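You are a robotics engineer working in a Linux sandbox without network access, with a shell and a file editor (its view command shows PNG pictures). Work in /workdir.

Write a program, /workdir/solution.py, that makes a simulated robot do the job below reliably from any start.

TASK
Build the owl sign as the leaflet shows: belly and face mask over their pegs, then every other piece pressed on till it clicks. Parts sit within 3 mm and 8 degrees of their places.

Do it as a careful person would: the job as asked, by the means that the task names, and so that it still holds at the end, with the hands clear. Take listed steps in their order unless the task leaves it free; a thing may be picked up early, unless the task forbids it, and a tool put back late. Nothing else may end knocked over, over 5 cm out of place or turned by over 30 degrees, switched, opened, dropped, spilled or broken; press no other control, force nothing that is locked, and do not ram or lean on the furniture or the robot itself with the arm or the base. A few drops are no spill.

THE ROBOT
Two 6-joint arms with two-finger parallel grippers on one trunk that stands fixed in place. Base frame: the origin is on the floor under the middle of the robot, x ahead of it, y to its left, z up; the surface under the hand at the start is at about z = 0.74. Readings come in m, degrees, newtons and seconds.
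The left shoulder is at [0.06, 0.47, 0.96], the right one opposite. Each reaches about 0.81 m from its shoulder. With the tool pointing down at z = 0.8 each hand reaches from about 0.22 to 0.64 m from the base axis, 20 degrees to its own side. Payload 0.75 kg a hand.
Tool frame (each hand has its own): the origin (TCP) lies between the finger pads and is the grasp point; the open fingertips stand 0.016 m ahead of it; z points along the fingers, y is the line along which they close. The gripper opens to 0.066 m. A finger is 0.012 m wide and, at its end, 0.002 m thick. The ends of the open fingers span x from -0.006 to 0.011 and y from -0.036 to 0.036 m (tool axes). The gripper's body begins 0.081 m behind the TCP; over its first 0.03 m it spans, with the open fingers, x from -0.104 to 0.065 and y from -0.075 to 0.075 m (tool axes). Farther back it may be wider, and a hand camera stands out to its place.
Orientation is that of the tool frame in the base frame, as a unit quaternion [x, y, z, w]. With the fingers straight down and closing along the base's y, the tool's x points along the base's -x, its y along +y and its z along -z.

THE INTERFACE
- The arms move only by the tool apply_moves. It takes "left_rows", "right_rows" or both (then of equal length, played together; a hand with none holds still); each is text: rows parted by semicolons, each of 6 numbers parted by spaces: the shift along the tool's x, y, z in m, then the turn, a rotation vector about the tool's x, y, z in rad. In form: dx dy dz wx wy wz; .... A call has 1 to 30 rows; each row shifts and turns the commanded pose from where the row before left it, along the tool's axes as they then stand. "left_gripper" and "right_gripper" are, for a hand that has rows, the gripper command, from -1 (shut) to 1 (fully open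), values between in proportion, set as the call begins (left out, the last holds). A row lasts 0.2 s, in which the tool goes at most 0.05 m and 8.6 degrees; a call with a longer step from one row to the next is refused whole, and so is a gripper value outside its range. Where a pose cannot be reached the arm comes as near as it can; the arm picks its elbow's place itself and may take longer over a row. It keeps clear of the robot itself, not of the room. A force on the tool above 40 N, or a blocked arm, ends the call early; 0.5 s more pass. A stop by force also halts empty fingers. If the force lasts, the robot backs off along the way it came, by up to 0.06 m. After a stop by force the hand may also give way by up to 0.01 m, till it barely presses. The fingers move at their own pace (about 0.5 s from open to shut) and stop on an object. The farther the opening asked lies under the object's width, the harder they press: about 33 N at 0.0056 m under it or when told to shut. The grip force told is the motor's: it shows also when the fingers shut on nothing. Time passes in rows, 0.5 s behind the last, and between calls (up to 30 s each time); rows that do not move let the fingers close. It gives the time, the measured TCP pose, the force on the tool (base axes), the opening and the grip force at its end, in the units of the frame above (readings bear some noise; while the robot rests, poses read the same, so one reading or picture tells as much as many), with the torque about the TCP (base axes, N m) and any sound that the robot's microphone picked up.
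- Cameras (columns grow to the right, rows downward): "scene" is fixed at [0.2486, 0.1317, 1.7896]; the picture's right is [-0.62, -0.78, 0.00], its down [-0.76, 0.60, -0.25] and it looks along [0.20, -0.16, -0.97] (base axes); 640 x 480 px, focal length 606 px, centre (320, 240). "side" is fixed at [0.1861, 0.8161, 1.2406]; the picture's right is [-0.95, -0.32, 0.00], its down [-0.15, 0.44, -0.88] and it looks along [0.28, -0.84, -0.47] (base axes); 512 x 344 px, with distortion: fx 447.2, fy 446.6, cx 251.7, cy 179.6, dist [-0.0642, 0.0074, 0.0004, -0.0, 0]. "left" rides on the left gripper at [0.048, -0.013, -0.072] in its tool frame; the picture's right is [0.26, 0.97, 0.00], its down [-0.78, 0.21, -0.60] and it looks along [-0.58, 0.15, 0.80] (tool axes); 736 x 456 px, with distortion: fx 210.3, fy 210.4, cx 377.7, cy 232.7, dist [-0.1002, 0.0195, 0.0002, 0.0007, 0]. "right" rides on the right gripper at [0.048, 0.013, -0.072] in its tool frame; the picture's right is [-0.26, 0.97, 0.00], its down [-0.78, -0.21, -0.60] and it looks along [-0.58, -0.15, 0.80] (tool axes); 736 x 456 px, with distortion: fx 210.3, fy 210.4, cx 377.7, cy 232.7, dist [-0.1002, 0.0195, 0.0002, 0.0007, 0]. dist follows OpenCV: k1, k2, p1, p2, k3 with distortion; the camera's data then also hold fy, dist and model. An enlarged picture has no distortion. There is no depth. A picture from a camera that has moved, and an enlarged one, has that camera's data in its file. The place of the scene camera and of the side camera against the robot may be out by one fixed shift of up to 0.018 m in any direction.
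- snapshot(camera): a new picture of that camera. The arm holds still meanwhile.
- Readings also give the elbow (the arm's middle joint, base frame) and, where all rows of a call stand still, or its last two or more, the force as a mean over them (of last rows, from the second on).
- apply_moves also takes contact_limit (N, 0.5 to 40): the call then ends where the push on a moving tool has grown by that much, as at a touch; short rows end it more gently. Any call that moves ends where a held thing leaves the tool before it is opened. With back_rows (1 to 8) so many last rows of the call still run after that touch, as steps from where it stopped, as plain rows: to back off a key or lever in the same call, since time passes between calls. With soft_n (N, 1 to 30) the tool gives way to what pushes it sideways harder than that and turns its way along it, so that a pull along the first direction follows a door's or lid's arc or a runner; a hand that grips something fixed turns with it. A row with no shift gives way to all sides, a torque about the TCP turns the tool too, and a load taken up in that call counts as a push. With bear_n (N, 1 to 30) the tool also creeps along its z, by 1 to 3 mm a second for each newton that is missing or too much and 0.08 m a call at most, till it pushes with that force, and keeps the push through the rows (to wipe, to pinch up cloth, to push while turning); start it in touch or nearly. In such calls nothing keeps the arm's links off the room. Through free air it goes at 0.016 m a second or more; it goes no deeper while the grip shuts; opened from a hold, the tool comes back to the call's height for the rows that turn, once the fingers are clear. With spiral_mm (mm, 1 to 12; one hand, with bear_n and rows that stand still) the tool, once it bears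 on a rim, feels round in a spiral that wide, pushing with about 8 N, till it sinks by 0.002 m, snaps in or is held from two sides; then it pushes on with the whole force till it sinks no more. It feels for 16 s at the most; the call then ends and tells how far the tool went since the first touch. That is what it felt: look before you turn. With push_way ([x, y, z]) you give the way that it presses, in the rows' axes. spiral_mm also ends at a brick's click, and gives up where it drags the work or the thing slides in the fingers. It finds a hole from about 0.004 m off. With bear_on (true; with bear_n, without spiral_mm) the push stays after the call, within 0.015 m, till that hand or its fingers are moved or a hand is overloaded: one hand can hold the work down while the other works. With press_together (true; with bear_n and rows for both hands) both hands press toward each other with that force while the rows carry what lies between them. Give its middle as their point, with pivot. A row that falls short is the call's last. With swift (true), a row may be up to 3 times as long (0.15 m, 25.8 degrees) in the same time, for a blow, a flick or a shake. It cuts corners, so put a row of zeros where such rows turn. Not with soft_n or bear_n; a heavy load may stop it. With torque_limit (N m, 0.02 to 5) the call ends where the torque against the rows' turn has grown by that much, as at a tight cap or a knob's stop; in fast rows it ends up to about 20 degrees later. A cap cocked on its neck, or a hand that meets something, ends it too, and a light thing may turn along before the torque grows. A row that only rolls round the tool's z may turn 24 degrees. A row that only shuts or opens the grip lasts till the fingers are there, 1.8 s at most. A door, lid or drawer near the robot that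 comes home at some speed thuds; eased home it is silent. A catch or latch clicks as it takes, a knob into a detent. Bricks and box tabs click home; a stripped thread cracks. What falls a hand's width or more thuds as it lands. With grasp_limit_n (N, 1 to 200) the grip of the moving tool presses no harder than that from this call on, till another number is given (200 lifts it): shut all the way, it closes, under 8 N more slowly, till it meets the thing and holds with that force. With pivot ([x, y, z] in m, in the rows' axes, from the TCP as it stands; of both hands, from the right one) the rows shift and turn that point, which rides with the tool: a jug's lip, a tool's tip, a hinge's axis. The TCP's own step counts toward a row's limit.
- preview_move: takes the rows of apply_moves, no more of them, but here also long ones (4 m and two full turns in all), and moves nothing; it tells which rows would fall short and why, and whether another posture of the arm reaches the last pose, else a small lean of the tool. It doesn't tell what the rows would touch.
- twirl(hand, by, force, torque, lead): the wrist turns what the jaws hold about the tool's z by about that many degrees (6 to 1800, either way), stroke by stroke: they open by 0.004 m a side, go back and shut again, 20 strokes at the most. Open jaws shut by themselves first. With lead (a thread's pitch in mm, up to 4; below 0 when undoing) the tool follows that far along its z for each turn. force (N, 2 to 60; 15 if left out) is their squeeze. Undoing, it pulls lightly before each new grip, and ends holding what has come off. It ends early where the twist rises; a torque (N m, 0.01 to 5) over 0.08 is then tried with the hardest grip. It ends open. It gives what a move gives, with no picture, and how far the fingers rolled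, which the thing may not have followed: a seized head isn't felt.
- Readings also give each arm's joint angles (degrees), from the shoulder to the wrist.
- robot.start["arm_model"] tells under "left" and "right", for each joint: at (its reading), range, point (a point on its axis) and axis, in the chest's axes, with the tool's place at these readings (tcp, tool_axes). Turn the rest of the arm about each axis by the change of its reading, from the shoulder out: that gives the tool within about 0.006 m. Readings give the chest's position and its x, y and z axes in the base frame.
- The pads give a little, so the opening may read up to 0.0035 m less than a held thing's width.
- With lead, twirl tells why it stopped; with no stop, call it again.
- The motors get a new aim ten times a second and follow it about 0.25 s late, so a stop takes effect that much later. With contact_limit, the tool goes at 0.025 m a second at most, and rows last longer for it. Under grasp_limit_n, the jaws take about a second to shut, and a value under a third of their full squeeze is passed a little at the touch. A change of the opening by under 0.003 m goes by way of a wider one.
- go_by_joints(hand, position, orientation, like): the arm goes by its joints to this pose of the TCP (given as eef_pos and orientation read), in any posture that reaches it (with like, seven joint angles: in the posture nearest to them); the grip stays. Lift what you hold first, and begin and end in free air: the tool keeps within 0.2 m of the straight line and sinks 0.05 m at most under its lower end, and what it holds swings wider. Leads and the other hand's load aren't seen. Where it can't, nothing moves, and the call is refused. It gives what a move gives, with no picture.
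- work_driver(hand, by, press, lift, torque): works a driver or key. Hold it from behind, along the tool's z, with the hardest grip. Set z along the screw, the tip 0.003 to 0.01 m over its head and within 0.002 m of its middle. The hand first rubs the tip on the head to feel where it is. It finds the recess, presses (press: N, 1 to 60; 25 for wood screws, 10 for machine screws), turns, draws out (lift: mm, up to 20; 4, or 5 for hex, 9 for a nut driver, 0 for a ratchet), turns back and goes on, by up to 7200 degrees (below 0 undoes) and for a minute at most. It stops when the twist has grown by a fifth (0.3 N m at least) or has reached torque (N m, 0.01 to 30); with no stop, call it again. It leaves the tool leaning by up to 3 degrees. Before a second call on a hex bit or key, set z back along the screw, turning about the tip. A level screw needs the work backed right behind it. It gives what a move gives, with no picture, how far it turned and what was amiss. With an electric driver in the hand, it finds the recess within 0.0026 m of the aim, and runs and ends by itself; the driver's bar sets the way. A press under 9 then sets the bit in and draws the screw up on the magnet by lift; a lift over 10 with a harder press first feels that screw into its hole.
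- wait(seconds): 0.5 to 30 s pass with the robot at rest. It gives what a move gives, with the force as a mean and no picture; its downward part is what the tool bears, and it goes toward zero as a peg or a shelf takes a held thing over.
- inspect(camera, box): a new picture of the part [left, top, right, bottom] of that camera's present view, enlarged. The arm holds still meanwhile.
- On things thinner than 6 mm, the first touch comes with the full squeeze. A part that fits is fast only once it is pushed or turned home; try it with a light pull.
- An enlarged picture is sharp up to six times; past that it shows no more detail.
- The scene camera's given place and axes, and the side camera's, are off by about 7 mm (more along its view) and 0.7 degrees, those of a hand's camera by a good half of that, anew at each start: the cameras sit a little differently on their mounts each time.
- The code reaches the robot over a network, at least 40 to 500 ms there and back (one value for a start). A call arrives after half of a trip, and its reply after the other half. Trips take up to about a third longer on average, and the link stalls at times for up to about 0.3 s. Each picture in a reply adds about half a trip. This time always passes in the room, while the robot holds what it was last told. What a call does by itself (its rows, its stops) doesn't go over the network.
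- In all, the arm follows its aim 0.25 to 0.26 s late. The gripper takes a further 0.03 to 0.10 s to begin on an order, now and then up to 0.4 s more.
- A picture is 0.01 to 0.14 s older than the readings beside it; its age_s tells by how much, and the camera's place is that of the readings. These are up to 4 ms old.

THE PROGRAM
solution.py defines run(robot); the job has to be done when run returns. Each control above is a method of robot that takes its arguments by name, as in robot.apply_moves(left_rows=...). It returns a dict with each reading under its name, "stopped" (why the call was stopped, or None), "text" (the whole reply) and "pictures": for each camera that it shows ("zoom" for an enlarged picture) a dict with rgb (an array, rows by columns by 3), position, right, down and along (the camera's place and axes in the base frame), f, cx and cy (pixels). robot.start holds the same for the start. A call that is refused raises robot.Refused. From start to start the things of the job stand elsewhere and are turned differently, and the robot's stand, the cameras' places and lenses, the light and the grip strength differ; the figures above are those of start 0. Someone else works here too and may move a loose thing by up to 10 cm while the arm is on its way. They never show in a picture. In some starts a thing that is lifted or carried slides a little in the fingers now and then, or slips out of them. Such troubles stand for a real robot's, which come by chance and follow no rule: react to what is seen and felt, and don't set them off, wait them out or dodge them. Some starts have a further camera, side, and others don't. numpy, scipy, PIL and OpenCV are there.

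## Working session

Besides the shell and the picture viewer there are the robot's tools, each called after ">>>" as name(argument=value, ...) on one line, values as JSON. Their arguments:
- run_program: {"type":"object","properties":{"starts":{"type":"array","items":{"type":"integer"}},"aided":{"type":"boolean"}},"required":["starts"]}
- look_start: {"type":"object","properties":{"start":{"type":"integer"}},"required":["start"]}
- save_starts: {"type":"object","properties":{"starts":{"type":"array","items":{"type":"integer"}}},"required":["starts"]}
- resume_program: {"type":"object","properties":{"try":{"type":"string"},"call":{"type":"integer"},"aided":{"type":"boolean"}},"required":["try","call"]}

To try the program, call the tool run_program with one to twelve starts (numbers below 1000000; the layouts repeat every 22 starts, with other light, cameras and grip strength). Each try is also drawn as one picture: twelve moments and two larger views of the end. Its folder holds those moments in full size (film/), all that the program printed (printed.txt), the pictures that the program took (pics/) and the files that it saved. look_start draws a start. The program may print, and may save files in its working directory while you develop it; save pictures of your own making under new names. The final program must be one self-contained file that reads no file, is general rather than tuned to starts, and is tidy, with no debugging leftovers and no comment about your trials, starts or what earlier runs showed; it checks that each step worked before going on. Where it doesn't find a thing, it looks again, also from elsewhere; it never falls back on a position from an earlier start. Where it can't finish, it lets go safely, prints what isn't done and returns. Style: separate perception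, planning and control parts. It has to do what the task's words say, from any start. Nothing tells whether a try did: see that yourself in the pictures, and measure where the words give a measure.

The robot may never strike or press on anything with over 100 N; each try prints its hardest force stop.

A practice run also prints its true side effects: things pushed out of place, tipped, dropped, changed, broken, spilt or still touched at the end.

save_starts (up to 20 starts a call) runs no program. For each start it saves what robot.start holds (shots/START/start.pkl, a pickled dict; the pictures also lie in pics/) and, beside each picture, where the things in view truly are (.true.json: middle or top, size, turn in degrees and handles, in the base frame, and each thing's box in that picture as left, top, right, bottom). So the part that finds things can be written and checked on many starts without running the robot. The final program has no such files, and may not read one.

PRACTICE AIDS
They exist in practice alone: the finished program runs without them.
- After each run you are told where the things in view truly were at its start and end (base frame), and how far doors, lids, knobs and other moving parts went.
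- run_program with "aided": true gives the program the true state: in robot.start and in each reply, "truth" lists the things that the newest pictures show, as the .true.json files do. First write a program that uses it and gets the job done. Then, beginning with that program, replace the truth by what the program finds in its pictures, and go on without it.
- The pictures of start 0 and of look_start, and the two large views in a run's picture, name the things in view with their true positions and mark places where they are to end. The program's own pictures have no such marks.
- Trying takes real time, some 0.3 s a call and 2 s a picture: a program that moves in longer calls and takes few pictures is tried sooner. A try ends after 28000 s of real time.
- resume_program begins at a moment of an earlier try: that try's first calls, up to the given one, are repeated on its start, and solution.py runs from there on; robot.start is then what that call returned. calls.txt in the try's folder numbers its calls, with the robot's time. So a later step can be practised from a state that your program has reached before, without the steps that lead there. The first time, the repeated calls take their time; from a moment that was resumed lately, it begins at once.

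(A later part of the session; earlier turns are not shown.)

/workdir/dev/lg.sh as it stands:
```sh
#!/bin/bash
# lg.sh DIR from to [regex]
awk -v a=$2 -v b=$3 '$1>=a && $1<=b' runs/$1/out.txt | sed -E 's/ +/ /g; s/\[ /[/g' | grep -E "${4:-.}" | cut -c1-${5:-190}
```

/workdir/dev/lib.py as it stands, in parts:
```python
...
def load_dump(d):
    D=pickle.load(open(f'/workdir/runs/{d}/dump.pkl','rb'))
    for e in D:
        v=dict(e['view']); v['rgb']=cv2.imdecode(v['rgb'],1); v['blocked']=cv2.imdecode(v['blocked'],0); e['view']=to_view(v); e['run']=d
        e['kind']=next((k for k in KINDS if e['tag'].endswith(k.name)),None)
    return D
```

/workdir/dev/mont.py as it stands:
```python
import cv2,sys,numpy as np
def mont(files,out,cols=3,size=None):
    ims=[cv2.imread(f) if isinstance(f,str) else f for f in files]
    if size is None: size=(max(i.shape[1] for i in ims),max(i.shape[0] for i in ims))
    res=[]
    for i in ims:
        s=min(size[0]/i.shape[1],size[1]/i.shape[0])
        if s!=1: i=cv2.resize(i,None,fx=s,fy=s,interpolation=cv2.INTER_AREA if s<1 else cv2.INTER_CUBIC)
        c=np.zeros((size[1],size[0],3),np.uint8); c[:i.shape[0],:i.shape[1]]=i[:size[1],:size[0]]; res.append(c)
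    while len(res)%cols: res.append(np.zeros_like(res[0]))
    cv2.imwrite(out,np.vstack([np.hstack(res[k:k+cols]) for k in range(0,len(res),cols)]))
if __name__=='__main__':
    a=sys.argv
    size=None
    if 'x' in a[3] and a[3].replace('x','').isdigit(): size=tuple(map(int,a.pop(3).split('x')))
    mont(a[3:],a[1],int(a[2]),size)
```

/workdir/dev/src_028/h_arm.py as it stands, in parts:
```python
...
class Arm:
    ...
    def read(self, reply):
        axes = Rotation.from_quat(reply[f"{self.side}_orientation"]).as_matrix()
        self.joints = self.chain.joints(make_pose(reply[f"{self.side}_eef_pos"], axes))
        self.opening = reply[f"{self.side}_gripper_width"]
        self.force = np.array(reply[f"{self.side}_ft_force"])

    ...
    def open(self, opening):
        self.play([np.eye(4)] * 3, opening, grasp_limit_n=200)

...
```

View /workdir/runs/035_start9/o0070_piece.jpg

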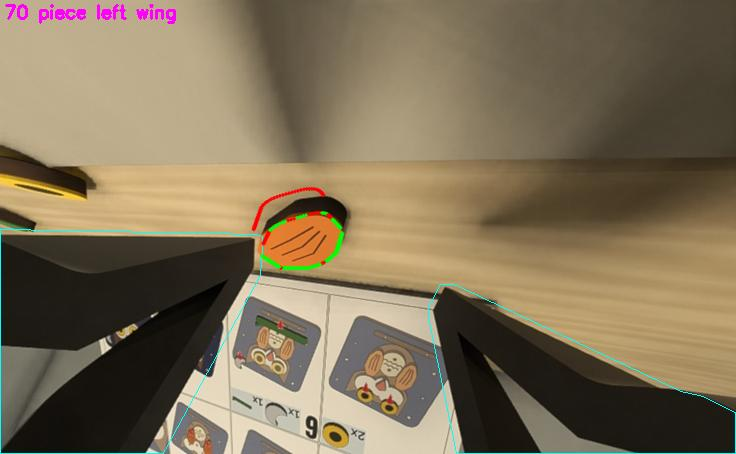

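```bash
cd /workdir && cat dev/t27.py; ls shots | head -30; python3 - <<'E'
import json,glob,numpy as np
f=sorted(glob.glob('shots/0/pics/*scene.true.json')+glob.glob('shots/0/*scene.true.json'))
print(f); print(open(f[0]).read()[:1500])
E
```

```text
# moves by "someone else": pieces whose close look differs from the guess by > 12 mm, or that were not found
exec(open('/workdir/dev/lib.py').read())
import re
for d in sorted(sum([glob.glob(f'runs/{r}_start*') for r in sys.argv[1:]],[])):
    try: D=load_dump(d[5:])
    except Exception as x: continue
    P=[e for e in D if e['tag'].startswith('piece')]; Ls=open(d+'/out.txt').read().split('\n')
    for l in Ls:
        m=re.match(r' *(\d+) +\S+ piece (.*?) see_piece<size_up.* merit (\S+)',l)
        if m and float(m[3])<.6:
            n=int(m[1]); e=[e for e in P if e['n']==n][0]; nxt=[x for x in P if x['n']>n and x['kind'] is e['kind']]
            if not nxt: continue
            a,b=e['guess'],nxt[0]['pose']; sh=lambda p:min(norm(p[:2,3]-(.06,s)) for s in (.47,-.47))
            print(d[5:],n,m[2],(a[:3,3]*1e3).round(),f'y{np.degrees(yaw_of(a)):.0f} r{sh(a)*1e3:.0f} ->',(b[:3,3]*1e3).round(),f'y{np.degrees(yaw_of(b)):.0f} t{np.degrees(tilt_of(b)):.0f} r{sh(b)*1e3:.0f} d{norm(a[:2,3]-b[:2,3])*1e3:.0f}')
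    for l in Ls:
        m=re.match(r' *(\d+) +\S+ plaque .* moved \[ *(\S+) +(\S+)',l)
        if m and np.hypot(float(m[2]),float(m[3]))>15 and int(m[1])>45: print(d[5:],l[:150])
0
1
10
11
12
13
14
15
16
17
18
19
2
20
21
3
4
5
6
7
8
9
['shots/0/pics/000_scene.true.json']
{"time_s": 0.0, "things": [{"name": "owl plaque", "centre": [0.371, 0.017, 0.764], "size": [0.216, 0.22, 0.031], "yaw": -93.0, "tilt": 0, "foot_top_z": [0.749, 0.78], "box": [244, 211, 413, 379]}, {"name": "owl belly", "centre": [0.545, 0.197, 0.754], "size": [0.052, 0.066, 0.01], "yaw": 134.0, "tilt": 0, "foot_top_z": [0.749, 0.759], "box": [164, 263, 203, 294]}, {"name": "owl face mask", "centre": [0.401, 0.286, 0.754], "size": [0.111, 0.066, 0.01], "yaw": 154.0, "tilt": 0, "foot_top_z": [0.749, 0.759], "box": [169, 344, 213, 412]}, {"name": "owl branch", "centre": [0.543, -0.17, 0.754], "size": [0.15, 0.031, 0.01], "yaw": -11.0, "tilt": 0, "foot_top_z": [0.749, 0.759], "box": [324, 119, 376, 191]}, {"name": "owl right wing", "centre": [0.3, -0.156, 0.745], "size": [0.034, 0.075, 0.01], "yaw": 35.0, "tilt": 0, "foot_top_z": [0.74, 0.75], "box": [419, 244, 441, 286]}, {"name": "owl left wing", "centre": [0.643, 0.329, 0.745], "size": [0.034, 0.075, 0.01], "yaw": 171.0, "tilt": 0, "foot_top_z": [0.74, 0.75], "box": [69, 268, 112, 295]}, {"name": "owl beak", "centre": [0.507, -0.317, 0.754], "size": [0.023, 0.029, 0.01], "yaw": -47.0, "tilt": 0, "foot_top_z": [0.749, 0.759], "box": [416, 117, 433, 131]}, {"name": "owl eye", "centre": [0.381, -0.287, 0.754], "size": [0.037, 0.037, 0.01], "yaw": 115.0, "tilt": 0, "foot_top_z": [0.749, 0.759], "box": [447, 176, 468, 195]}, {"name": "owl eye", "centre": [0.52, -0.246, 0.754], "size": [0.037, 0.037, 0.01], "yaw": 80.0, "tilt": 0, "
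```

```bash
cd /workdir && cat src/e_kinematics.py src/h_arm.py src/f_world.py
```

```text
# ----------------------------------------------------------------------------
# Planning: the arms' kinematics
# ----------------------------------------------------------------------------

WRIST_TO_TOOL = np.array([[0.0, 0, 1], [0, 1, 0], [-1, 0, 0]])
ELBOW_OFFSET = np.arctan2(0.06, 0.3)
PLATFORM_FRONT, PLATFORM_TOP = 0.2, 0.82


def about(axis, angles):
    """Turns about the x, y or z axis, one for each angle."""
    angles = np.asarray(angles, float)
    i, j = (axis + 1) % 3, (axis + 2) % 3
    matrices = np.zeros(angles.shape + (3, 3))
    matrices[..., axis, axis] = 1
    matrices[..., i, i] = matrices[..., j, j] = np.cos(angles)
    matrices[..., j, i], matrices[..., i, j] = np.sin(angles), -np.sin(angles)
    return matrices


def tool_axes(heading, lean):
    """Fingers down, leaning toward the heading; with a lean above 0 the camera is on the low side."""
    return about(2, heading) @ about(1, -np.asarray(lean)) @ np.diag([-1.0, 1, -1])


class Chain:
    """Waist, shoulder, elbow, forearm roll, wrist pitch and wrist roll of one arm."""

    def __init__(self, model, chest):
        points = np.array(model["point"]) + chest
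        self.shoulder = points[1]
        self.upper, self.fore = norm(points[3] - points[1]), norm(points[5] - points[3])
        self.hand = norm(np.array(model["tcp"]) + chest - points[5])
        self.limits = np.radians(np.delete(model["range"], 2, 0))

    def forward(self, joints):
        waist, shoulder, elbow, roll, pitch, twist = np.moveaxis(joints, -1, 0)
        upper = about(2, waist) @ about(1, shoulder + ELBOW_OFFSET - np.pi / 2)
        fore = about(2, waist) @ about(1, shoulder + elbow - np.pi / 2)
        axes = fore @ about(0, roll) @ about(1, pitch) @ about(0, twist) @ WRIST_TO_TOOL
        position = self.shoulder + self.upper * upper[..., 0] + self.fore * fore[..., 0] + self.hand * axes[..., 2]
        return make_pose(position, axes)

    def joints(self, poses):
        wrist = poses[..., :3, 3] - self.hand * poses[..., :3, 2] - self.shoulder
        waist = np.arctan2(wrist[..., 1], wrist[..., 0])
        bend = np.arccos(np.clip((norm(wrist) ** 2 - self.upper ** 2 - self.fore ** 2)
                                 / (2 * self.upper * self.fore), -1, 1))
        rise = (np.arctan2(wrist[..., 2], norm(wrist[..., :2]))
                + np.arctan2(self.fore * np.sin(bend), self.upper + self.fore * np.cos(bend)))
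        fore = about(2, waist) @ about(1, bend - rise)
        m = np.swapaxes(fore, -1, -2) @ poses[..., :3, :3] @ WRIST_TO_TOOL.T
        return np.stack([waist, np.pi / 2 - rise - ELBOW_OFFSET, bend + ELBOW_OFFSET,
                         np.arctan2(m[..., 1, 0], -m[..., 2, 0]), np.arccos(np.clip(m[..., 0, 0], -1, 1)),
                         np.arctan2(m[..., 0, 1], m[..., 0, 2])], -1)

    def strain(self, joints):
        """A cost that grows as postures near the arm's bounds; it is infinite for those beyond."""
        hand = apply_each(self.forward(joints), HAND_POINTS)
        gap = np.maximum(hand[..., 0] - PLATFORM_FRONT, hand[..., 2] - PLATFORM_TOP).min(-1)
        joints = np.degrees(joints)
        bend, roll, pitch = joints[..., 2] - np.degrees(ELBOW_OFFSET), np.abs(joints[..., 3]), joints[..., 4]
        margin = np.minimum(joints - np.degrees(self.limits[:, 0]), np.degrees(self.limits[:, 1]) - joints).min(-1)
        cost = (np.maximum(50 - bend, 0) / 22) ** 2 + (np.maximum(32 - pitch, 0) / 11) ** 2 + (roll / 70) ** 2
        cost += (np.maximum(14 - margin, 0) / 6) ** 2 + (np.maximum(0.03 - gap, 0) / 0.012) ** 2
        return np.where((bend > 16) & (pitch > 11) & (roll < 105) & (margin > 1.5) & (gap > 0.012), cost, np.inf)


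class Calibration:
    """The errors of an arm's joint readings, base and camera mount, learnt from views of the plaque."""

    SPREAD = np.r_[np.radians([1.5, 0.7, 0.7, 4, 4, 4]), [20 * MM] * 3, [4 * MM] * 3, np.radians([0.4] * 3)]
    NOISE = np.r_[[0.4 * MM] * 3, np.radians([0.12] * 3)]

    def __init__(self, chain, given_mount):
        self.chain, self.given_mount = chain, given_mount
        self.forget()

    def forget(self):
        self.errors, self.sightings = np.zeros(15), []

    @property
    def mount(self):
        return nudged(self.given_mount, self.errors[9:])

    def tool(self, joints):
        """Where the tool is at these joint readings."""
        return shifted(self.chain.forward(joints + self.errors[:6]), self.errors[6:9])

    def joints(self, poses):
        """What the joints read when the tool is at these poses."""
        return self.chain.joints(shifted(poses, -self.errors[6:9])) - self.errors[:6]

    def learn(self, joints, seen, plaque):
        """Add a sighting of the plaque in the camera's frame. Returns the worst misfit, in units of the noise."""
        self.sightings.append((joints, seen, plaque))

        def misfits(scaled):
            self.errors = scaled * self.SPREAD
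            gaps = [difference(self.tool(q) @ self.mount @ local, known) for q, local, known in self.sightings]
            return np.r_[np.ravel(gaps / self.NOISE), scaled]
        return np.abs(misfits(least_squares(misfits, self.errors / self.SPREAD).x)).max()


# ----------------------------------------------------------------------------
# Control: one arm
# ----------------------------------------------------------------------------

class Arm:
    """Moves the tool to poses of the room, making up for false readings and for the joints' sag and friction."""

    # A joint rests at its aim plus SAG, less PLAY if it has been rising and plus PLAY if it has been falling.
    SAG = np.radians([0, 0.5, -0.2, 0, 0.3, 0])
    PLAY = np.radians([0.13, 0.7, 0.2, 0.12, 0.15, 0.12])
    REVERSAL = np.radians([0.1, 0.4, 0.4, 0.3, 0.3, 0.3])
    WEIGHTS = np.array([1, 1, 0.6, 0.06, 0.06, 0.06])

    def __init__(self, link, side):
        self.link, self.side = link, side
        self.chain = Chain(link.start["arm_model"][side], link.start["chest position"])
        self.camera = Camera(link, side)
        self.read(link.start)
        self.calibration = Calibration(self.chain,
                                       inverse(self.chain.forward(self.joints)) @ self.camera.lens.given_pose)
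        self.aim, self.way, self.is_parked = self.joints, np.zeros(6), False
        self.load = None

    def read(self, reply):
        axes = Rotation.from_quat(reply[f"{self.side}_orientation"]).as_matrix()
        self.joints = self.chain.joints(make_pose(reply[f"{self.side}_eef_pos"], axes))
        self.opening = reply[f"{self.side}_gripper_width"]
        self.force = np.array(reply[f"{self.side}_ft_force"])

    @property
    def pose(self):
        return self.calibration.tool(self.joints)

    @property
    def mount(self):
        return self.calibration.mount

    def held(self):
        """The load as it now is in the room."""
        return Piece(self.load.kind, self.pose @ self.load.pose)

    def strain(self, poses):
        return self.chain.strain(self.calibration.joints(poses))

    def look(self, points):
        """An enlarged picture of these points, with the fingers as its foreground."""
        pixels = self.camera.pixels(apply(inverse(self.pose @ self.mount), points))
        view = self.camera.enlarge(pixels.min(0), pixels.max(0))
        self.joints = self.chain.joints(view.given_pose @ inverse(self.calibration.given_mount))
        view.pose = self.pose @ self.mount
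        view.foreground = [apply(self.pose, rings) for rings in finger_solids(self.opening)]
        return view

    def play(self, steps, opening=None, **options):
        """Send rows, each a change of pose in the tool's axes."""
        rows = ";".join(" ".join(f"{value:.6f}" for value in (*step[:3, 3], *turn_vector(step[:3, :3])))
                        for step in steps)
        if opening is not None:
            options[f"{self.side}_gripper"] = float(np.clip(2 * opening / FULL_OPENING - 1, -1, 1))
        reply = self.link.call("apply_moves", **{f"{self.side}_rows": rows}, **options)
        self.read(reply)
        if reply["stopped"] or "out of reach" in reply["text"]:
            self.aim = self.joints
            raise Setback(f"the {self.side} arm did not get through: {reply['stopped'] or 'out of reach'}")

    def aim_for(self, joints):
        return joints - self.SAG + self.PLAY * self.way

    def drive(self, aims, opening=None, touching=False):
        """Command these joint angles, one a row. Only while touching does the aim run ahead of the arm."""
        commands = subdivided(self.chain.forward(np.array([self.aim, *aims])), 0.045, 0.14)
        steps = inverse(commands[:-1]) @ commands[1:]
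        self.is_parked = False
        for first in range(0, len(steps), 30):
            self.play(steps[first:first + 30], opening)
        self.aim = aims[-1] if touching else self.aim_for(self.joints)

    def follow(self, poses, pace, opening=None):
        """Go through the poses, by at most pace a row, taking up each joint's play where it turns back."""
        path = self.calibration.joints(subdivided([self.pose, *poses], pace))
        path = np.vstack([path[:-1], path[-2] + np.outer((0.6, 0.9, 1), path[-1] - path[-2])])
        aims = []
        for before, joints in zip(path, path[1:]):
            self.way = np.clip(self.way + (joints - before) / self.REVERSAL, -1, 1)
            aims.append(self.aim_for(joints))
        self.drive(aims, opening)

    def creep(self, pose, drop, touching=False):
        """A slow step down by drop at most, which takes out most of the sideways error. The shoulder never rises."""
        here = self.pose
        effects = np.array([difference(self.calibration.tool(self.joints + probe), here) / 1e-4
                            for probe in 1e-4 * np.eye(6)])
        wanted = 0.65 * difference(pose, here)
        wanted[2] = np.clip(pose[2, 3] - here[2, 3], -drop, 0)
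        move = lsq_linear(np.vstack([(effects * self.WEIGHTS).T, 0.03 * np.eye(6)]),
                          np.r_[wanted * self.WEIGHTS, np.zeros(6)], (np.where(np.arange(6) == 1, 0, -1), 1), "bvls").x
        way, self.way = self.way, np.clip(self.way + move / self.REVERSAL, -1, 1)
        shares = np.linspace(0, 1, 3 + int(-wanted[2] / (3 * MM)))[1:]
        self.drive(self.aim + np.outer(shares, move + self.PLAY * (self.way - way)), touching=touching)

    def miss(self, pose):
        """How far the tool is to the side of the pose, counting its turn too."""
        return norm(difference(self.pose, pose) * self.WEIGHTS * (1, 1, 0, 1, 1, 1))

    def height_over(self, pose):
        return self.pose[2, 3] - pose[2, 3]

    def approach(self, pose, tolerance, opening=None):
        """Come down to just over the pose, and in line with it."""
        self.follow([shifted(pose, 14 * MM * UP), shifted(pose, 7 * MM * UP)], 8 * MM, opening)
        for _ in range(8):
            if self.miss(pose) < tolerance and self.height_over(pose) < 4 * MM:
                return
            self.creep(pose, np.clip(self.height_over(pose) - 3 * MM, 1.5 * MM, 8 * MM))
        if self.miss(pose) > 2.5 * tolerance:
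            raise Setback(f"the {self.side} arm does not settle")

    def lower(self, pose, step):
        """Step down to the pose, pressing only lightly on what is in the way. Returns the height left."""
        stalls = 0
        while self.height_over(pose) > MM and stalls < 3:
            before = self.height_over(pose)
            self.creep(pose, step, touching=True)
            if before - self.height_over(pose) < 0.3 * min(step, before):
                stalls += 3 if self.force[2] > 9 else 1
            else:
                stalls = max(stalls - 0.5, 0)
        return self.height_over(pose)

    def relax(self):
        """Take off whatever push the arm has built up, leaving it where it is."""
        self.way = np.zeros(6)
        self.drive(self.aim + np.outer((0.5, 1), self.aim_for(self.joints) - self.aim))

    def press(self, force, clicks, depth):
        """Bear down ever harder till the count of clicks is up to this one, or the force or the depth is reached."""
        start = self.pose
        for _ in range(16):
            if self.link.clicks >= clicks or self.force[2] > force or self.height_over(start) < -depth:
                break
            self.creep(shifted(self.pose, -0.01 * UP), 3 * MM, touching=True)

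    def rise(self, height):
        goal = shifted(self.pose, height * UP)
        for _ in range(3):
            self.follow([goal], 6 * MM)
            if self.height_over(goal) > -0.012:
                break

    def open(self, opening):
        self.play([np.eye(4)] * 3, opening, grasp_limit_n=200)

    def close(self):
        """Shut gently, so that the piece can settle between the fingers, and then firmly."""
        self.play([np.eye(4)] * 6, 0.0, grasp_limit_n=6)
        self.play([np.eye(4)] * 3, 0.0, grasp_limit_n=200)


# ----------------------------------------------------------------------------
# Planning: what is known of the table
# ----------------------------------------------------------------------------

class Piece:
    def __init__(self, kind, pose):
        self.kind, self.pose = kind, pose

    @property
    def middle(self):
        return apply(self.pose, self.kind.middle)

    @property
    def stands(self):
        """Whether it is on its side."""
        return tilt_of(self.pose) > 1.1

    def solid(self):
        return self.kind.solid(self.pose)


class World:
    """The poses of the things on the table, and which of the leaflet's steps are done."""

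    def __init__(self, plaque, board, leaflet):
        self.plaque, self.board, self.leaflet = plaque, board, leaflet
        self.table = board[2, 3] - BOARD_THICKNESS
        self.loose, self.done = [], []
        self.failed_grasps = {kind: [] for kind in KINDS}
        self.pushes, self.false_leads = [], []

    def missing(self):
        """The kinds of the pieces that are neither on the plaque nor known to lie somewhere."""
        kinds = [kind for kind, _ in STEPS[len(self.done):]]
        for piece in self.loose:
            kinds.remove(piece.kind)
        return kinds

    def of_kind(self, kind):
        return [piece for piece in self.loose if piece.kind is kind]

    def drop_false_leads(self):
        """Forget pieces seen from afar at spots where a close look did not bear them out."""
        self.loose = [piece for piece in self.loose if not any(
            lead.kind is piece.kind and norm((lead.middle - piece.middle)[:2]) < 0.012 for lead in self.false_leads)]

    def solids(self, without=None):
        """The solids that may hide edges from a camera."""
        return mounted(self.plaque, self.done) + [piece.solid() for piece in self.loose if piece is not without]

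    def relief(self, without=None):
        ground = [apply(self.board, BOARD_SLAB)] + [apply(self.plaque, layer) for layer in PLAQUE_LAYERS]
        return Relief(self.table, ground + self.solids(without))

    def may_hold_piece(self, point, on_plaque, other_than=None):
        """Whether a patch of colour at this point may be a loose piece that is not yet known."""
        known = [apply(self.plaque @ place, kind.middle) for kind, place in self.done]
        known += [piece.middle for piece in self.loose if piece is not other_than]
        return ((on_plaque or BASE(apply(inverse(self.plaque), point)[:2] / MM) > 0)
                and LEAFLET(apply(inverse(self.leaflet), point)[:2] / MM) > 0
                and all(norm((point - middle)[:2]) > 0.013 for middle in known))

    def note(self, kind, pose, eye):
        """Add a piece seen from afar, moved along the line of sight till it lies on what is under it."""
        sight = apply(pose, kind.middle) - eye
        self.loose.append(Piece(kind, shifted(pose, -self.relief().gap_under(kind, pose) * sight / sight[2])))

    def offset(self, piece, place):
        """How far the piece is to the side of its place, and how far its highest point is over it."""
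        ring = apply(inverse(self.plaque @ place) @ piece.pose, piece.kind.ring)
        aside = norm(ring.mean(0)[:2]) if piece.kind is EYE else norm((ring - piece.kind.ring)[:, :2]).max()
        return aside, ring[:, 2].max()

    def leaflet_gap(self, points):
        """How far the nearest of each set of points stays from the leaflet, which leans back."""
        x, y, z = np.moveaxis(apply(inverse(self.leaflet), points), -1, 0)
        return np.maximum(LEAFLET_SLOPE * z - x, np.abs(y) - LEAFLET_HALF_WIDTH).min(-1)


class Relief:
    """The height of whatever stands on the table, on a millimetre grid."""

    LOW, HIGH = np.array([0.05, -0.75]), np.array([0.95, 0.75])

    def __init__(self, table, solids):
        self.heights = np.full(((self.HIGH - self.LOW) / MM).astype(int)[::-1], table, np.float32)
        for rings in solids:
            cells = self.cells(rings)
            corner, (width, height) = cells.min((0, 1)), np.ptp(cells, axis=(0, 1)) + 1
            covered = np.zeros((height, width), np.uint8)
            fill_solid(covered, *(cells - corner))
            top, axis = rings[np.argmax(rings[..., 2].mean(1))], unit(rings[1, 0] - rings[0, 0])
            a, b, c = np.linalg.lstsq(with_z((top[:, :2] - self.LOW) / MM - corner, 1.0), top[:, 2], rcond=None)[0]
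            plane = a * np.arange(width) + b * np.arange(height)[:, None] + c if abs(axis[2]) > 0.5 else np.inf
            plane = np.clip(plane, table, rings[..., 2].max())
            patch = self.heights[corner[1]:corner[1] + height, corner[0]:corner[0] + width]
            np.maximum(patch, plane * covered, out=patch)

    def cells(self, points):
        return np.clip(np.rint((points[..., :2] - self.LOW) / MM), 0,
                       np.array(self.heights.shape[::-1]) - 1).astype(np.int32)

    def at(self, points):
        cells = self.cells(points)
        return self.heights[cells[..., 1], cells[..., 0]]

    def widened(self, margin):
        wider = copy.copy(self)
        wider.heights = cv2.dilate(self.heights, np.ones((2 * round(margin / MM) + 1,) * 2, np.uint8))
        return wider

    def clearance(self, points):
        """How far the lowest of each set of points lies over what is under it."""
        return np.min(points[..., 2] - self.at(points), -1)

    def gap_under(self, kind, pose):
        return self.clearance(apply(pose, 0.8 * kind.ring + 0.2 * kind.middle - THICKNESS * UP))
```

```bash
cd /workdir && python3 dev/t27.py 022 025 028 034 035 2>&1 | tail -30; python3 - <<'E'
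import json,glob,numpy as np
rng=np.random.default_rng(0); tot=0
for L in range(22):
    T=json.load(open(f'shots/{L}/pics/000_scene.true.json'))['things']
    P=[t for t in T if t['name'].startswith('owl') and 'plaque' not in t['name'] or 'moon' in t['name']]
    pr=[]
    for t in P:
        a=rng.uniform(0,2*np.pi,4000); d=rng.uniform(.05,.1,4000)
        p=np.array(t['centre'][:2])+d[:,None]*np.c_[np.cos(a),np.sin(a)]
        r=np.minimum(np.hypot(p[:,0]-.06,p[:,1]-.47),np.hypot(p[:,0]-.06,p[:,1]+.47))
        pr.append((r>.725).mean())
    tot+=np.mean(pr); print(L,len(P),f'{np.mean(pr):.3f}',end=' | ')
print('\nmean P(out of reach | mover)',tot/22)
E
```

```text
022_start440 92 face mask [429. 272. 759.] y154 r419 -> [460. 198. 757.] y157 t1 r484 d80
022_start450 57 belly [601. 426. 750.] y-60 r543 -> [649. 462. 752.] y-62 t0 r589 d60
022_start455 538 branch [ 529. -412.  760.] y-106 r472 -> [ 529. -412.  759.] y-106 t6 r473 d1
022_start455 539 branch [ 529. -412.  759.] y-106 r473 -> [ 530. -411.  759.] y-106 t0 r473 d0
022_start455 556 branch [ 529. -412.  760.] y-106 r472 -> [ 529. -411.  759.] y-106 t4 r473 d1
022_start455 557 branch [ 529. -411.  759.] y-106 r473 -> [ 529. -412.  759.] y-106 t0 r473 d0
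022_start455 574 branch [ 529. -412.  760.] y-106 r472 -> [ 529. -412.  759.] y-106 t3 r473 d1
022_start455 575 branch [ 529. -412.  759.] y-106 r473 -> [ 528. -416.  761.] y-106 t11 r471 d4
022_start455 592 branch [ 529. -412.  760.] y-106 r472 -> [ 529. -412.  759.] y-106 t0 r473 d1
022_start455 610 branch [ 529. -412.  760.] y-106 r472 -> [ 529. -411.  759.] y-106 t2 r473 d1
022_start455 611 branch [ 529. -411.  759.] y-106 r473 -> [ 529. -411.  759.] y-106 t0 r473 d0
022_start455 628 branch [ 529. -412.  760.] y-106 r472 -> [ 529. -411.  759.] y-106 t2 r473 d1
022_start455 629 branch [ 529. -411.  759.] y-106 r473 -> [ 526. -423.  761.] y-106 t11 r468 d12
022_start455 646 branch [ 529. -412.  760.] y-106 r472 -> [ 529. -412.  759.] y-106 t2 r473 d1
022_start455 647 branch [ 529. -412.  759.] y-106 r473 -> [ 529. -413.  760.] y-106 t2 r473 d1
022_start460 59 belly [315. 258. 752.] y44 r332 -> [253. 272. 750.] y42 t0 r276 d64
022_start461 183 right wing [ 357. -290.  755.] y-172 r348 -> [ 320. -223.  751.] y176 t2 r359 d77
025_start662 58 belly [375. 293. 760.] y97 r361 -> [395. 242. 759.] y85 t0 r405 d55
025_start665 297 beak [305. -73. 760.] y112 r467 -> [331. -72. 758.] y117 t6 r481 d26
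025_start676 109 face mask [342. 166. 757.] y-178 r415 -> [297. 249. 750.] y157 t0 r324 d94
028_start892 159 face mask [647. 201. 753.] y-79 r645 -> [663. 149. 749.] y-110 t0 r683 d54
028_start898 607 branch [ 542. -176.  760.] y-120 r565 -> [ 528. -174.  759.] y-100 t1 r554 d15
035_start9 69 left wing [657.  71. 756.] y-120 r718 -> [672.  37. 759.] y73 t38 r750 d38
035_start9 70 left wing [666.  39. 762.] y66 r744 -> [689.  19. 749.] y-144 t1 r773 d29
035_start911 68 left wing [663.  53. 756.] y-117 r733 -> [703.   5. 748.] y-123 t1 r794 d63
0 9 0.000 | 1 10 0.137 | 2 9 0.000 | 3 9 0.032 | 4 9 0.000 | 5 9 0.009 | 6 9 0.050 | 7 9 0.000 | 8 9 0.046 | 9 9 0.067 | 10 9 0.110 | 11 9 0.000 | 12 9 0.061 | 13 10 0.100 | 14 9 0.058 | 15 9 0.079 | 16 9 0.038 | 17 9 0.036 | 18 9 0.053 | 19 9 0.065 | 20 9 0.020 | 21 9 0.000 | 
mean P(out of reach | mover) 0.043646590909090906
```

```bash
cd /workdir && cat dev/debug.py | head -120; grep -nE '^ *(6[5-9]|7[0-3]|3[5-9]|40|41|42) ' runs/035_start9/calls.txt | cut -c1-260
```

```text
# ---- dev hooks -------------------------------------------------------------
import pickle, sys, time, os
np.set_printoptions(precision=1, suppress=True, linewidth=200)
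LOGF = open('out.txt', 'w'); DUMP = []; NOW = {'t': 0, 'n': 0, 'truth': None}
def L(*a): LOGF.write(f"{NOW['n']:4d} {NOW['t']:6.1f} " + ' '.join(str(x) for x in a) + '\n'); LOGF.flush()
def dd(a, b):
    d = difference(a, b); return np.r_[d[:3] * 1e3, np.degrees(d[3:])]
def callers(skip=2, n=3):
    f = sys._getframe(skip); names = []
    while f and len(names) < n:
        if not f.f_code.co_name.startswith(('<', 'w_')): names.append(f.f_code.co_name)
        f = f.f_back
    return '<'.join(names)
class Spy:
    def __init__(s, robot): s.__dict__['r'] = robot
    def __getattr__(s, name):
        f = getattr(s.r, name)
        if not callable(f) or name == 'Refused': return f
        def w_call(**k):
            r = f(**k); NOW['n'] += 1; NOW['t'] = r.get('time', NOW['t']); NOW['truth'] = r.get('truth', NOW['truth'])
            extra = [l for l in r['text'].split('\n') if not l.startswith(('left_', 'right_', 'time', 'chest', 'stops so far')) and 'joints allow' not in l]
            extra = extra if name == 'apply_moves' else [l for l in extra if l.startswith('heard')]
            if extra: L('  TEXT', extra, r['stopped'])
            return r
        return w_call
def wrap(owner, name):
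    def deco(g):
        old = getattr(owner, name) if owner else globals()[name]
        def w_new(*a, **k): return g(old, *a, **k)
        if owner: setattr(owner, name, w_new)
        else: globals()[name] = w_new
    return deco
@wrap(Arm, 'follow')
def w_follow(old, arm, poses, *a, **k):
    try: return old(arm, poses, *a, **k)
    finally: L(' mv', arm.side[0], callers(), 'p', arm.pose[:3, 3] * 1e3, 'err', dd(arm.pose, poses[-1]), 'F', arm.force, f'w {arm.opening*1e3:.1f}')
@wrap(Arm, 'creep')
def w_creep(old, arm, pose, *a, **k):
    try: return old(arm, pose, *a, **k)
    finally: L(' cr', arm.side[0], callers(n=2), 'err', dd(arm.pose, pose) if 'press' not in callers() else arm.pose[:3, 3] * 1e3, 'F', arm.force, f'w {arm.opening*1e3:.1f}')
@wrap(Arm, 'close')
def w_close(old, arm):
    p = arm.pose
    try: return old(arm)
    finally: L(' close', arm.side[0], 'moved', dd(arm.pose, p), 'F', arm.force, f'w {arm.opening*1e3:.1f}')
@wrap(Arm, 'open')
def w_open(old, arm, *a):
    p = arm.pose
    try: return old(arm, *a)
    finally: L(' open', arm.side[0], 'moved', dd(arm.pose, p), 'F', arm.force, f'w {arm.opening*1e3:.1f}')
@wrap(Arm, 'relax')
def w_relax(old, arm):
    p = arm.pose
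    try: return old(arm)
    finally: L(' relax', arm.side[0], 'moved', dd(arm.pose, p), 'F', arm.force)
@wrap(Arm, 'lower')
def w_lower(old, arm, *a):
    r = old(arm, *a); L('lower', callers(n=1), f'left {r*1e3:.1f}'); return r
@wrap(World, 'offset')
def w_offset(old, w, piece, place):
    r = old(w, piece, place)
    if r[0] < .02: L('offset', piece.kind.name, np.array(r) * 1e3, dd(inverse(w.plaque) @ piece.pose, place))
    return r
@wrap(Builder, 'mount')
def w_mount(old, b, kind, place):
    L('=== STEP', kind.name)
    try: old(b, kind, place); L('=== DONE', kind.name)
    except Setback as e: L('=== SETBACK', kind.name, e); raise
def overlay(tag, view, models, pose, solids=(), guess=None, **more):
    im = view.rgb.astype(np.uint8)[:, :, ::-1].copy(); blocked = view.cover(solids, pose)
    cv2.drawContours(im, cv2.findContours(blocked, cv2.RETR_LIST, cv2.CHAIN_APPROX_NONE)[0], -1, (255, 255, 0), 1)
    for model in models:
        e = Edges(view, [view.cover(solids, pose @ flat_pose(0, 0, model.floor)), view.cover(solids)], model, pose, .001)
        if len(e.points):
            px = view.project(apply(pose, e.points))
            for p, a, b, s in zip(px, np.sum((px - e.pixels) * e.across, -1), e.strength, e.scale):
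                cv2.circle(im, tuple(np.rint(p * 16).astype(int).tolist()), 20, (0, 255, 0) if abs(a) < max(1, .00025 * s) and b > .3 else (0, 0, 255), -1, cv2.LINE_AA, 4)
    cv2.putText(im, f"{NOW['n']} {tag}", (4, 18), 0, .6, (255, 0, 255), 2)
    cv2.imwrite(f"o{NOW['n']:04d}_{tag.split()[0]}.jpg", im, [cv2.IMWRITE_JPEG_QUALITY, 75])
    d = dict(view.__dict__); d['rgb'] = cv2.imencode('.jpg', view.rgb.astype(np.uint8), [cv2.IMWRITE_JPEG_QUALITY, 95, cv2.IMWRITE_JPEG_SAMPLING_FACTOR, cv2.IMWRITE_JPEG_SAMPLING_FACTOR_444])[1]; d['blocked'] = cv2.imencode('.png', view.blocked)[1]
    d['foreground'] = [np.float32(s) for s in view.foreground]
    DUMP.append(dict(n=NOW['n'], tag=tag, view=d, pose=pose, guess=guess, solids=[np.float32(s) for s in solids], truth=NOW['truth'], **more))
@wrap(None, 'refine_plaque')
def w_rp(old, view, guess, done, doubt):
    t = time.process_time(); f = old(view, guess, done, doubt)
    L('plaque', callers(), f'sup {f.support:.2f} n {f.count} e {f.error:.2f}', 'moved', dd(f.pose, guess), f'{time.process_time()-t:.1f}s')
    overlay('scene' if 'overview' in callers() else 'plaque', view, plaque_models(done), f.pose, mounted(f.pose, done), guess, done=len(done)); return f
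@wrap(None, 'refine_piece')
def w_rq(old, kind, view, guess, solids, reach):
    t = time.process_time(); m, p = old(kind, view, guess, solids, reach)
    L('piece', kind.name, callers(), f'merit {m:.2f}', 'moved', dd(p, guess), 'at', p[:3, 3] * 1e3, f'tilt {np.degrees(tilt_of(p)):.1f} {time.process_time()-t:.1f}s')
    overlay('piece ' + kind.name, view, [kind.model], p, solids, guess); return m, p
@wrap(Calibration, 'learn')
def w_learn(old, c, *a):
    r = old(c, *a); L('learn', f'{r:.1f}', np.degrees(c.errors[:6]), c.errors[6:12] * 1e3, np.degrees(c.errors[12:])); return r
@wrap(Planner, 'pick')
def w_pick(old, p, *a):
    t = time.process_time(); b = old(p, *a)
    L('pick', p.kind.name, f'cost {b.cost:.1f}', *((b.arm.side, 'q', np.degrees(b.arm.calibration.joints(b.pose)).round(), 'tip', apply(inverse(p.piece.pose) @ b.pose, TIP) * 1e3, f'lean {np.degrees(np.arcsin(-b.pose[2,0])):.0f} w {b.width*1e3:.1f}') if b.arm else ()), f'{time.process_time()-t:.1f}s'); return b
@wrap(None, 'refine_load')
def w_load(old, kind, view, guess, tool):
    t = time.process_time(); f = old(kind, view, guess, tool)
    L('load', kind.name, f'sup {f.support:.2f} n {f.count} e {f.error:.2f}', 'moved', dd(f.pose, guess), f'tilt {np.degrees(tilt_of(f.pose)):.1f}', 'tip', apply(inverse(f.pose) @ tool, TIP) * 1e3, f'{time.process_time()-t:.1f}s')
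    overlay('load ' + kind.name, view, [kind.model], f.pose, guess=guess, tool=tool); return f
@wrap(Scout, 'survey')
def w_survey(old, b, *a, **k):
    r = old(b, *a, **k); w = b.world
    L('survey', 'plaque', w.plaque[:3, 3] * 1e3, f'{np.degrees(yaw_of(w.plaque)):.1f}', *[f'{p.kind.name} {p.middle*1e3} t{np.degrees(tilt_of(p.pose)):.0f};' for p in w.loose]); return r
@wrap(Planner, 'nudge')
def w_nudge(old, p):
    r = old(p); L('nudge', p.kind.name, f'{r.cost:.1f}', *((r.arm.side, apply(r.poses[0], TIP) * 1e3, apply(r.poses[-1], TIP) * 1e3, f'lean {np.degrees(angle_between(r.poses[0, :3, 2], -UP)):.0f}') if r.arm else ())); return r
@wrap(None, 'find_patches')
def w_patches(old, *a):
    r = old(*a); L('patches', np.array(r) * 1e3 if r else ''); return r
@wrap(None, 'find_pieces')
def w_find(old, kinds, view, z, *a):
    r = old(kinds, view, z, *a)
    if 'survey' not in callers(n=4):
35:35 62.6 s inspect
36:36 77.4 s apply_moves
37:37 81.2 s apply_moves
38:38 81.4 s inspect
39:39 84.2 s apply_moves
40:40 85.7 s apply_moves
41:41 86.8 s apply_moves
42:42 87.8 s apply_moves
65:65 121.9 s inspect
66:66 122.2 s inspect
67:67 137.2 s apply_moves
68:68 141.1 s apply_moves
69:69 141.2 s inspect
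70:70 142.6 s inspect
71:71 157.2 s apply_moves
72:72 158.7 s apply_moves
73:73 159.9 s apply_moves
```

```bash
cd /workdir && dev/lg.sh 035_start9 34 44 '.' 200; echo; dev/lg.sh 035_start911 34 40 '.' 200; dev/lg.sh 035_start911 64 70 '.' 200; echo;  dev/lg.sh 034_start9 60 110 'mv l travel<size|piece' 200; dev/lg.sh 034_start911 30 130 'mv l travel<size|piece' 200
```

```text
 35 59.4 plaque overview<survey<locate sup 0.94 n 855 e 0.17 moved [-0. 0. 0. 0. 0. -0.] 0.3s
 35 59.4 survey plaque [440.3 -93.2 759. ] 61.6 belly [469.9 113.8 759.3] t1; right wing [464.4 -404.3 757.5] t12; left wing [657.1 70.7 755.6] t12; moon [415.5 208.9 759.8] t4; beak [620.8 -224.5 759
 35 59.4 pick left wing cost 16.4 left q [-35. 68. 43. 2. 25. -12.] tip [0.6 6.7 -3.9] lean 44 w 33.9 0.6s
 37 81.2 mv l travel<size_up<prepare p [648.6 73.9 794.1] err [-6. 1.3 -15. 0.6 1.5 -0.2] F [-5.2 3.1 0.4] w 65.9
 38 81.2 piece left wing see_piece<size_up<prepare merit 1.21 moved [-2. 2. -1.5 0.1 -0.6 0. ] at [655.4 73.1 754.1] tilt 10.9 0.2s
 38 81.2 pick left wing cost 16.3 left q [-35. 67. 46. 3. 24. -13.] tip [0.6 6.7 -3.9] lean 45 w 33.9 0.7s
 39 84.2 mv l approach<take<go p [654.2 72.9 783.7] err [1.2 -2.4 4.2 -0.4 -0.3 0.1] F [0.7 0.2 0.7] w 44.1
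 40 85.7 cr l approach<take err [-1.3 -1.3 0. -0.1 0.2 0. ] F [-1.1 0.2 1.2] w 44.1
 41 86.8 cr l approach<take err [0.2 1.5 -1.8 0.2 0.2 -0. ] F [-5.2 3. 1.2] w 44.1
 42 87.8 cr l approach<take err [0.7 1.5 -1.9 0.2 0.4 0. ] F [-6. 4.3 1.6] w 44.1
 43 88.9 cr l approach<take err [1.1 2.1 -1.8 0.2 0.2 0.1] F [-1.6 0.8 1. ] w 44.1
 44 89.9 cr l approach<take err [-0.4 -0.2 -2.2 0.3 0.2 0. ] F [-5.3 4.2 1.7] w 44.1

 35 65.8 plaque overview<survey<locate sup 0.94 n 855 e 0.20 moved [-0. 0. 0. 0. 0. 0.] 0.2s
 35 65.8 survey plaque [445.9 -113.3 759. ] 61.9 belly [474.2 93.9 759.3] t1; right wing [471.9 -424.2 757.5] t12; left wing [661.5 52.1 755.9] t11; moon [419.2 188.5 759.9] t5; beak [627.2 -243.5 759
 35 65.8 pick left wing cost 16.7 left q [-35. 68. 43. 1. 25. -11.] tip [0.6 6.7 -3.9] lean 45 w 33.9 0.4s
 37 89.5 mv l travel<size_up<prepare p [651.7 54.5 793.7] err [-7.3 0.5 -15.6 0.5 1.6 -0.4] F [-5.1 2.4 0.5] w 66.2
 38 89.5 piece left wing see_piece<size_up<prepare merit 1.24 moved [-2. 2.5 -1.6 0.4 -0.3 0.1] at [659.8 54.9 754.3] tilt 11.0 0.2s
 38 89.5 pick left wing cost 16.4 left q [-35. 67. 45. 3. 24. -12.] tip [0.6 6.7 -3.9] lean 45 w 33.9 0.6s
 39 92.8 mv l approach<take<go p [660.2 59.6 779.8] err [2.9 2.5 0.1 -0.1 -0.1 0.3] F [-2.8 2.8 0.7] w 44.1
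 40 94.2 cr l approach<take err [1.1 0.5 4.1 -0. 0. 0.1] F [-4.8 3.6 1.5] w 44.1
 65 131.8 plaque overview<survey<locate sup 0.94 n 856 e 0.20 moved [-0. 0. 0. 0. 0. 0.] 0.3s
 65 131.8 survey plaque [445.9 -113.3 759. ] 61.9 belly [474.2 93.9 759.3] t1; right wing [471.9 -424.2 757.5] t12; left wing [662.3 52.5 755.7] t11; moon [419.2 188.5 759.9] t5; beak [627.2 -243.5 75
 65 131.8 pick left wing cost 16.8 left q [-35. 68. 43. 3. 25. -12.] tip [0.6 6.7 -3.9] lean 45 w 33.9 0.5s
 67 153.7 mv l travel<size_up<prepare p [655.3 55.8 793.8] err [-4.4 1.5 -15.3 0.7 1.7 0.1] F [-4.6 4.8 0.3] w 65.6
 68 153.7 piece left wing see_piece<size_up<prepare merit -0.02 moved [-13.9 6.6 13. 38.4 -10.3 -5.1] at [648.6 59.4 768.7] tilt 39.1 0.9s
 69 153.7 find see_piece<size_up<prepare left wing 1.08 [702.6 4.8 747.5] t0 n[-0. -0. 1.]
 69 153.7 piece left wing see_piece<size_up<prepare merit 0.89 moved [0.3 -0.3 0.6 0.3 1.6 -0.1] at [703.2 4.8 748.1] tilt 1.4 0.4s
 69 153.7 pick left wing cost inf 0.3s
 69 153.7 nudge left wing inf
 69 153.7 === SETBACK no grasp of the left wing is within reach
 70 163.4 relax l moved [-0.2 -0.5 -2.4 -0.3 -0.1 -0.1] F [1.7 -1.2 0.1]

 64 138.8 mv l travel<size_up<prepare p [649.8 69.9 795.1] err [-4.7 -0.5 -14.2 0.7 1.5 -0. ] F [-5.1 4. 0.1] w 65.8
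 65 138.8 piece left wing see_piece<size_up<prepare merit 1.19 moved [-2.3 1.6 -1.5 0.6 -0.7 -0.1] at [655. 70.6 754.3] tilt 10.9 0.2s
 91 194.3 mv l travel<size_up<prepare p [653.7 70.1 793.4] err [-4.1 2.5 -14.8 0.5 1.6 0.1] F [-4.3 3.9 1.3] w 65.8
 92 194.3 piece left wing see_piece<size_up<prepare merit 1.15 moved [-2.2 1.8 -1.8 -0.6 -0.2 0. ] at [660. 67.9 753.5] tilt 9.5 0.6s
 37 92.6 mv l travel<size_up<prepare p [652.6 55.1 793.3] err [-6.4 1.1 -16. 0.7 1.6 -0. ] F [-4.2 3.2 1.2] w 66.2
 38 92.6 piece left wing see_piece<size_up<prepare merit 1.24 moved [-2.2 2.2 -1.7 0.3 -0.3 0.1] at [659.6 54.6 754.2] tilt 11.0 0.2s
 59 144.7 mv l travel<size_up<prepare p [655. 51.3 792. ] err [-6.3 1.3 -16.3 0.6 1.7 -0.1] F [-4. 3.2 1.7] w 66.1
 60 144.7 piece left wing see_piece<size_up<prepare merit 1.18 moved [-2. 2.1 -1.4 -0.5 0.3 0.3] at [663.5 50.2 754. ] tilt 10.1 0.2s
 80 221.5 mv l travel<size_up<prepare p [657.8 48.9 789.2] err [-5.8 1.4 -18.8 0.8 1.9 -0.1] F [-2.7 4.6 1.2] w 66.2
 81 221.5 piece left wing see_piece<size_up<prepare merit 1.19 moved [-2.5 1.9 -1.4 -0.3 0.2 0.2] at [669. 45.5 753.3] tilt 9.1 0.3s
```

```bash
cd /workdir && cat dev/lib.py | head -40; python3 - <<'E'
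exec(open('/workdir/dev/lib.py').read())
for r in ('035_start9','035_start911'):
    D=load_dump(r)
    for e in D:
        T=e['truth']
        T=T if isinstance(T,list) else (T or {}).get('things',T)
        w=[t for t in (T or []) if 'left wing' in t['name']]
        print(r,e['n'],e['tag'],[(t['centre'],t['yaw'],t['tilt']) for t in w])
E
```

```text
import sys,glob,pickle,time,json
for f in sorted(glob.glob('/workdir/src/*.py')): exec(compile(open(f).read(),f,'exec'))
np.set_printoptions(precision=2,suppress=True,linewidth=200)
sys.path.insert(0,'/workdir/dev')
from mont import mont
def draw(view,m,pose,solids=(),reach=.001,im=None):
    if im is None: im=view.rgb.astype(np.uint8)[:,:,::-1].copy()
    e=Edges(view,[view.cover(solids,pose@flat_pose(0,0,m.floor)),view.cover(solids)],m,pose,reach)
    if not len(e.points): return im
    px=view.project(apply(pose,e.points))
    for p,a,b,s in zip(px,np.sum((px-e.pixels)*e.across,-1),e.strength,e.scale):
        cv2.circle(im,tuple(np.rint(p*16).astype(int).tolist()),20,(0,255,0) if abs(a)<max(1,.00025*s) and b>.3 else (0,0,255),-1,cv2.LINE_AA,4)
    return im
def rpose(r,h): return make_pose(r[h+'_eef_pos'],Rotation.from_quat(r[h+'_orientation']).as_matrix())
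def dd(a,b):
    d=difference(a,b); return np.r_[d[:3]*1e3,np.degrees(d[3:])]
def to_view(d):
    v=View.__new__(View); v.foreground=[]; v.__dict__.update(d); v.rgb=v.rgb.astype(np.float32); return v
def load_mosaic(f):
    d,t=pickle.load(open(f,'rb')); return to_view(d),t
def load_dump(d):
    D=pickle.load(open(f'/workdir/runs/{d}/dump.pkl','rb'))
    for e in D:
        v=dict(e['view']); v['rgb']=cv2.imdecode(v['rgb'],1); v['blocked']=cv2.imdecode(v['blocked'],0); e['view']=to_view(v); e['run']=d
        e['kind']=next((k for k in KINDS if e['tag'].endswith(k.name)),None)
    return D
035_start9 12 plaque [([0.645, 0.056, 0.751], -118.0, 11)]
035_start9 14 plaque [([0.645, 0.056, 0.751], -118.0, 11)]
035_start9 16 plaque [([0.645, 0.056, 0.751], -118.0, 11)]
035_start9 19 plaque [([0.645, 0.056, 0.751], -118.0, 11)]
035_start9 21 plaque [([0.645, 0.056, 0.751], -118.0, 11)]
035_start9 29 scene [([0.645, 0.056, 0.751], -118.0, 11)]
035_start9 35 scene [([0.645, 0.056, 0.751], -118.0, 11)]
035_start9 38 piece left wing [([0.645, 0.056, 0.751], -118.0, 11)]
035_start9 52 load left wing [([0.642, 0.055, 0.777], -119.0, 11)]
035_start9 66 scene [([0.645, 0.056, 0.751], -119.0, 11)]
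035_start9 69 piece left wing [([0.679, 0.003, 0.745], -144.0, 0)]
035_start9 70 find left wing [([0.679, 0.003, 0.745], -144.0, 0)]
035_start9 70 piece left wing [([0.679, 0.003, 0.745], -144.0, 0)]
035_start9 86 scene [([0.679, 0.003, 0.745], -144.0, 0)]
035_start9 89 piece left wing [([0.679, 0.003, 0.745], -144.0, 0)]
035_start9 100 scene [([0.679, 0.003, 0.745], -144.0, 0)]
035_start9 103 piece left wing [([0.679, 0.003, 0.745], -144.0, 0)]
035_start9 114 scene [([0.679, 0.003, 0.745], -144.0, 0)]
035_start911 12 plaque [([0.645, 0.056, 0.751], -118.0, 11)]
035_start911 14 plaque [([0.645, 0.056, 0.751], -118.0, 11)]
035_start911 16 plaque [([0.645, 0.056, 0.751], -118.0, 11)]
035_start911 18 plaque [([0.645, 0.056, 0.751], -118.0, 11)]
035_start911 21 plaque [([0.645, 0.056, 0.751], -118.0, 11)]
035_start911 29 scene [([0.645, 0.056, 0.751], -118.0, 11)]
035_start911 35 scene [([0.645, 0.056, 0.751], -118.0, 11)]
035_start911 38 piece left wing [([0.645, 0.056, 0.751], -118.0, 11)]
035_start911 49 load left wing [([0.643, 0.055, 0.775], -117.0, 11)]
035_start911 65 scene [([0.645, 0.056, 0.751], -117.0, 11)]
035_start911 68 piece left wing [([0.688, 0.006, 0.745], -123.0, 0)]
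035_start911 69 find left wing [([0.688, 0.006, 0.745], -123.0, 0)]
035_start911 69 piece left wing [([0.688, 0.006, 0.745], -123.0, 0)]
035_start911 80 scene [([0.688, 0.006, 0.745], -123.0, 0)]
035_start911 83 piece left wing [([0.688, 0.006, 0.745], -123.0, 0)]
035_start911 94 scene [([0.688, 0.006, 0.745], -123.0, 0)]
```

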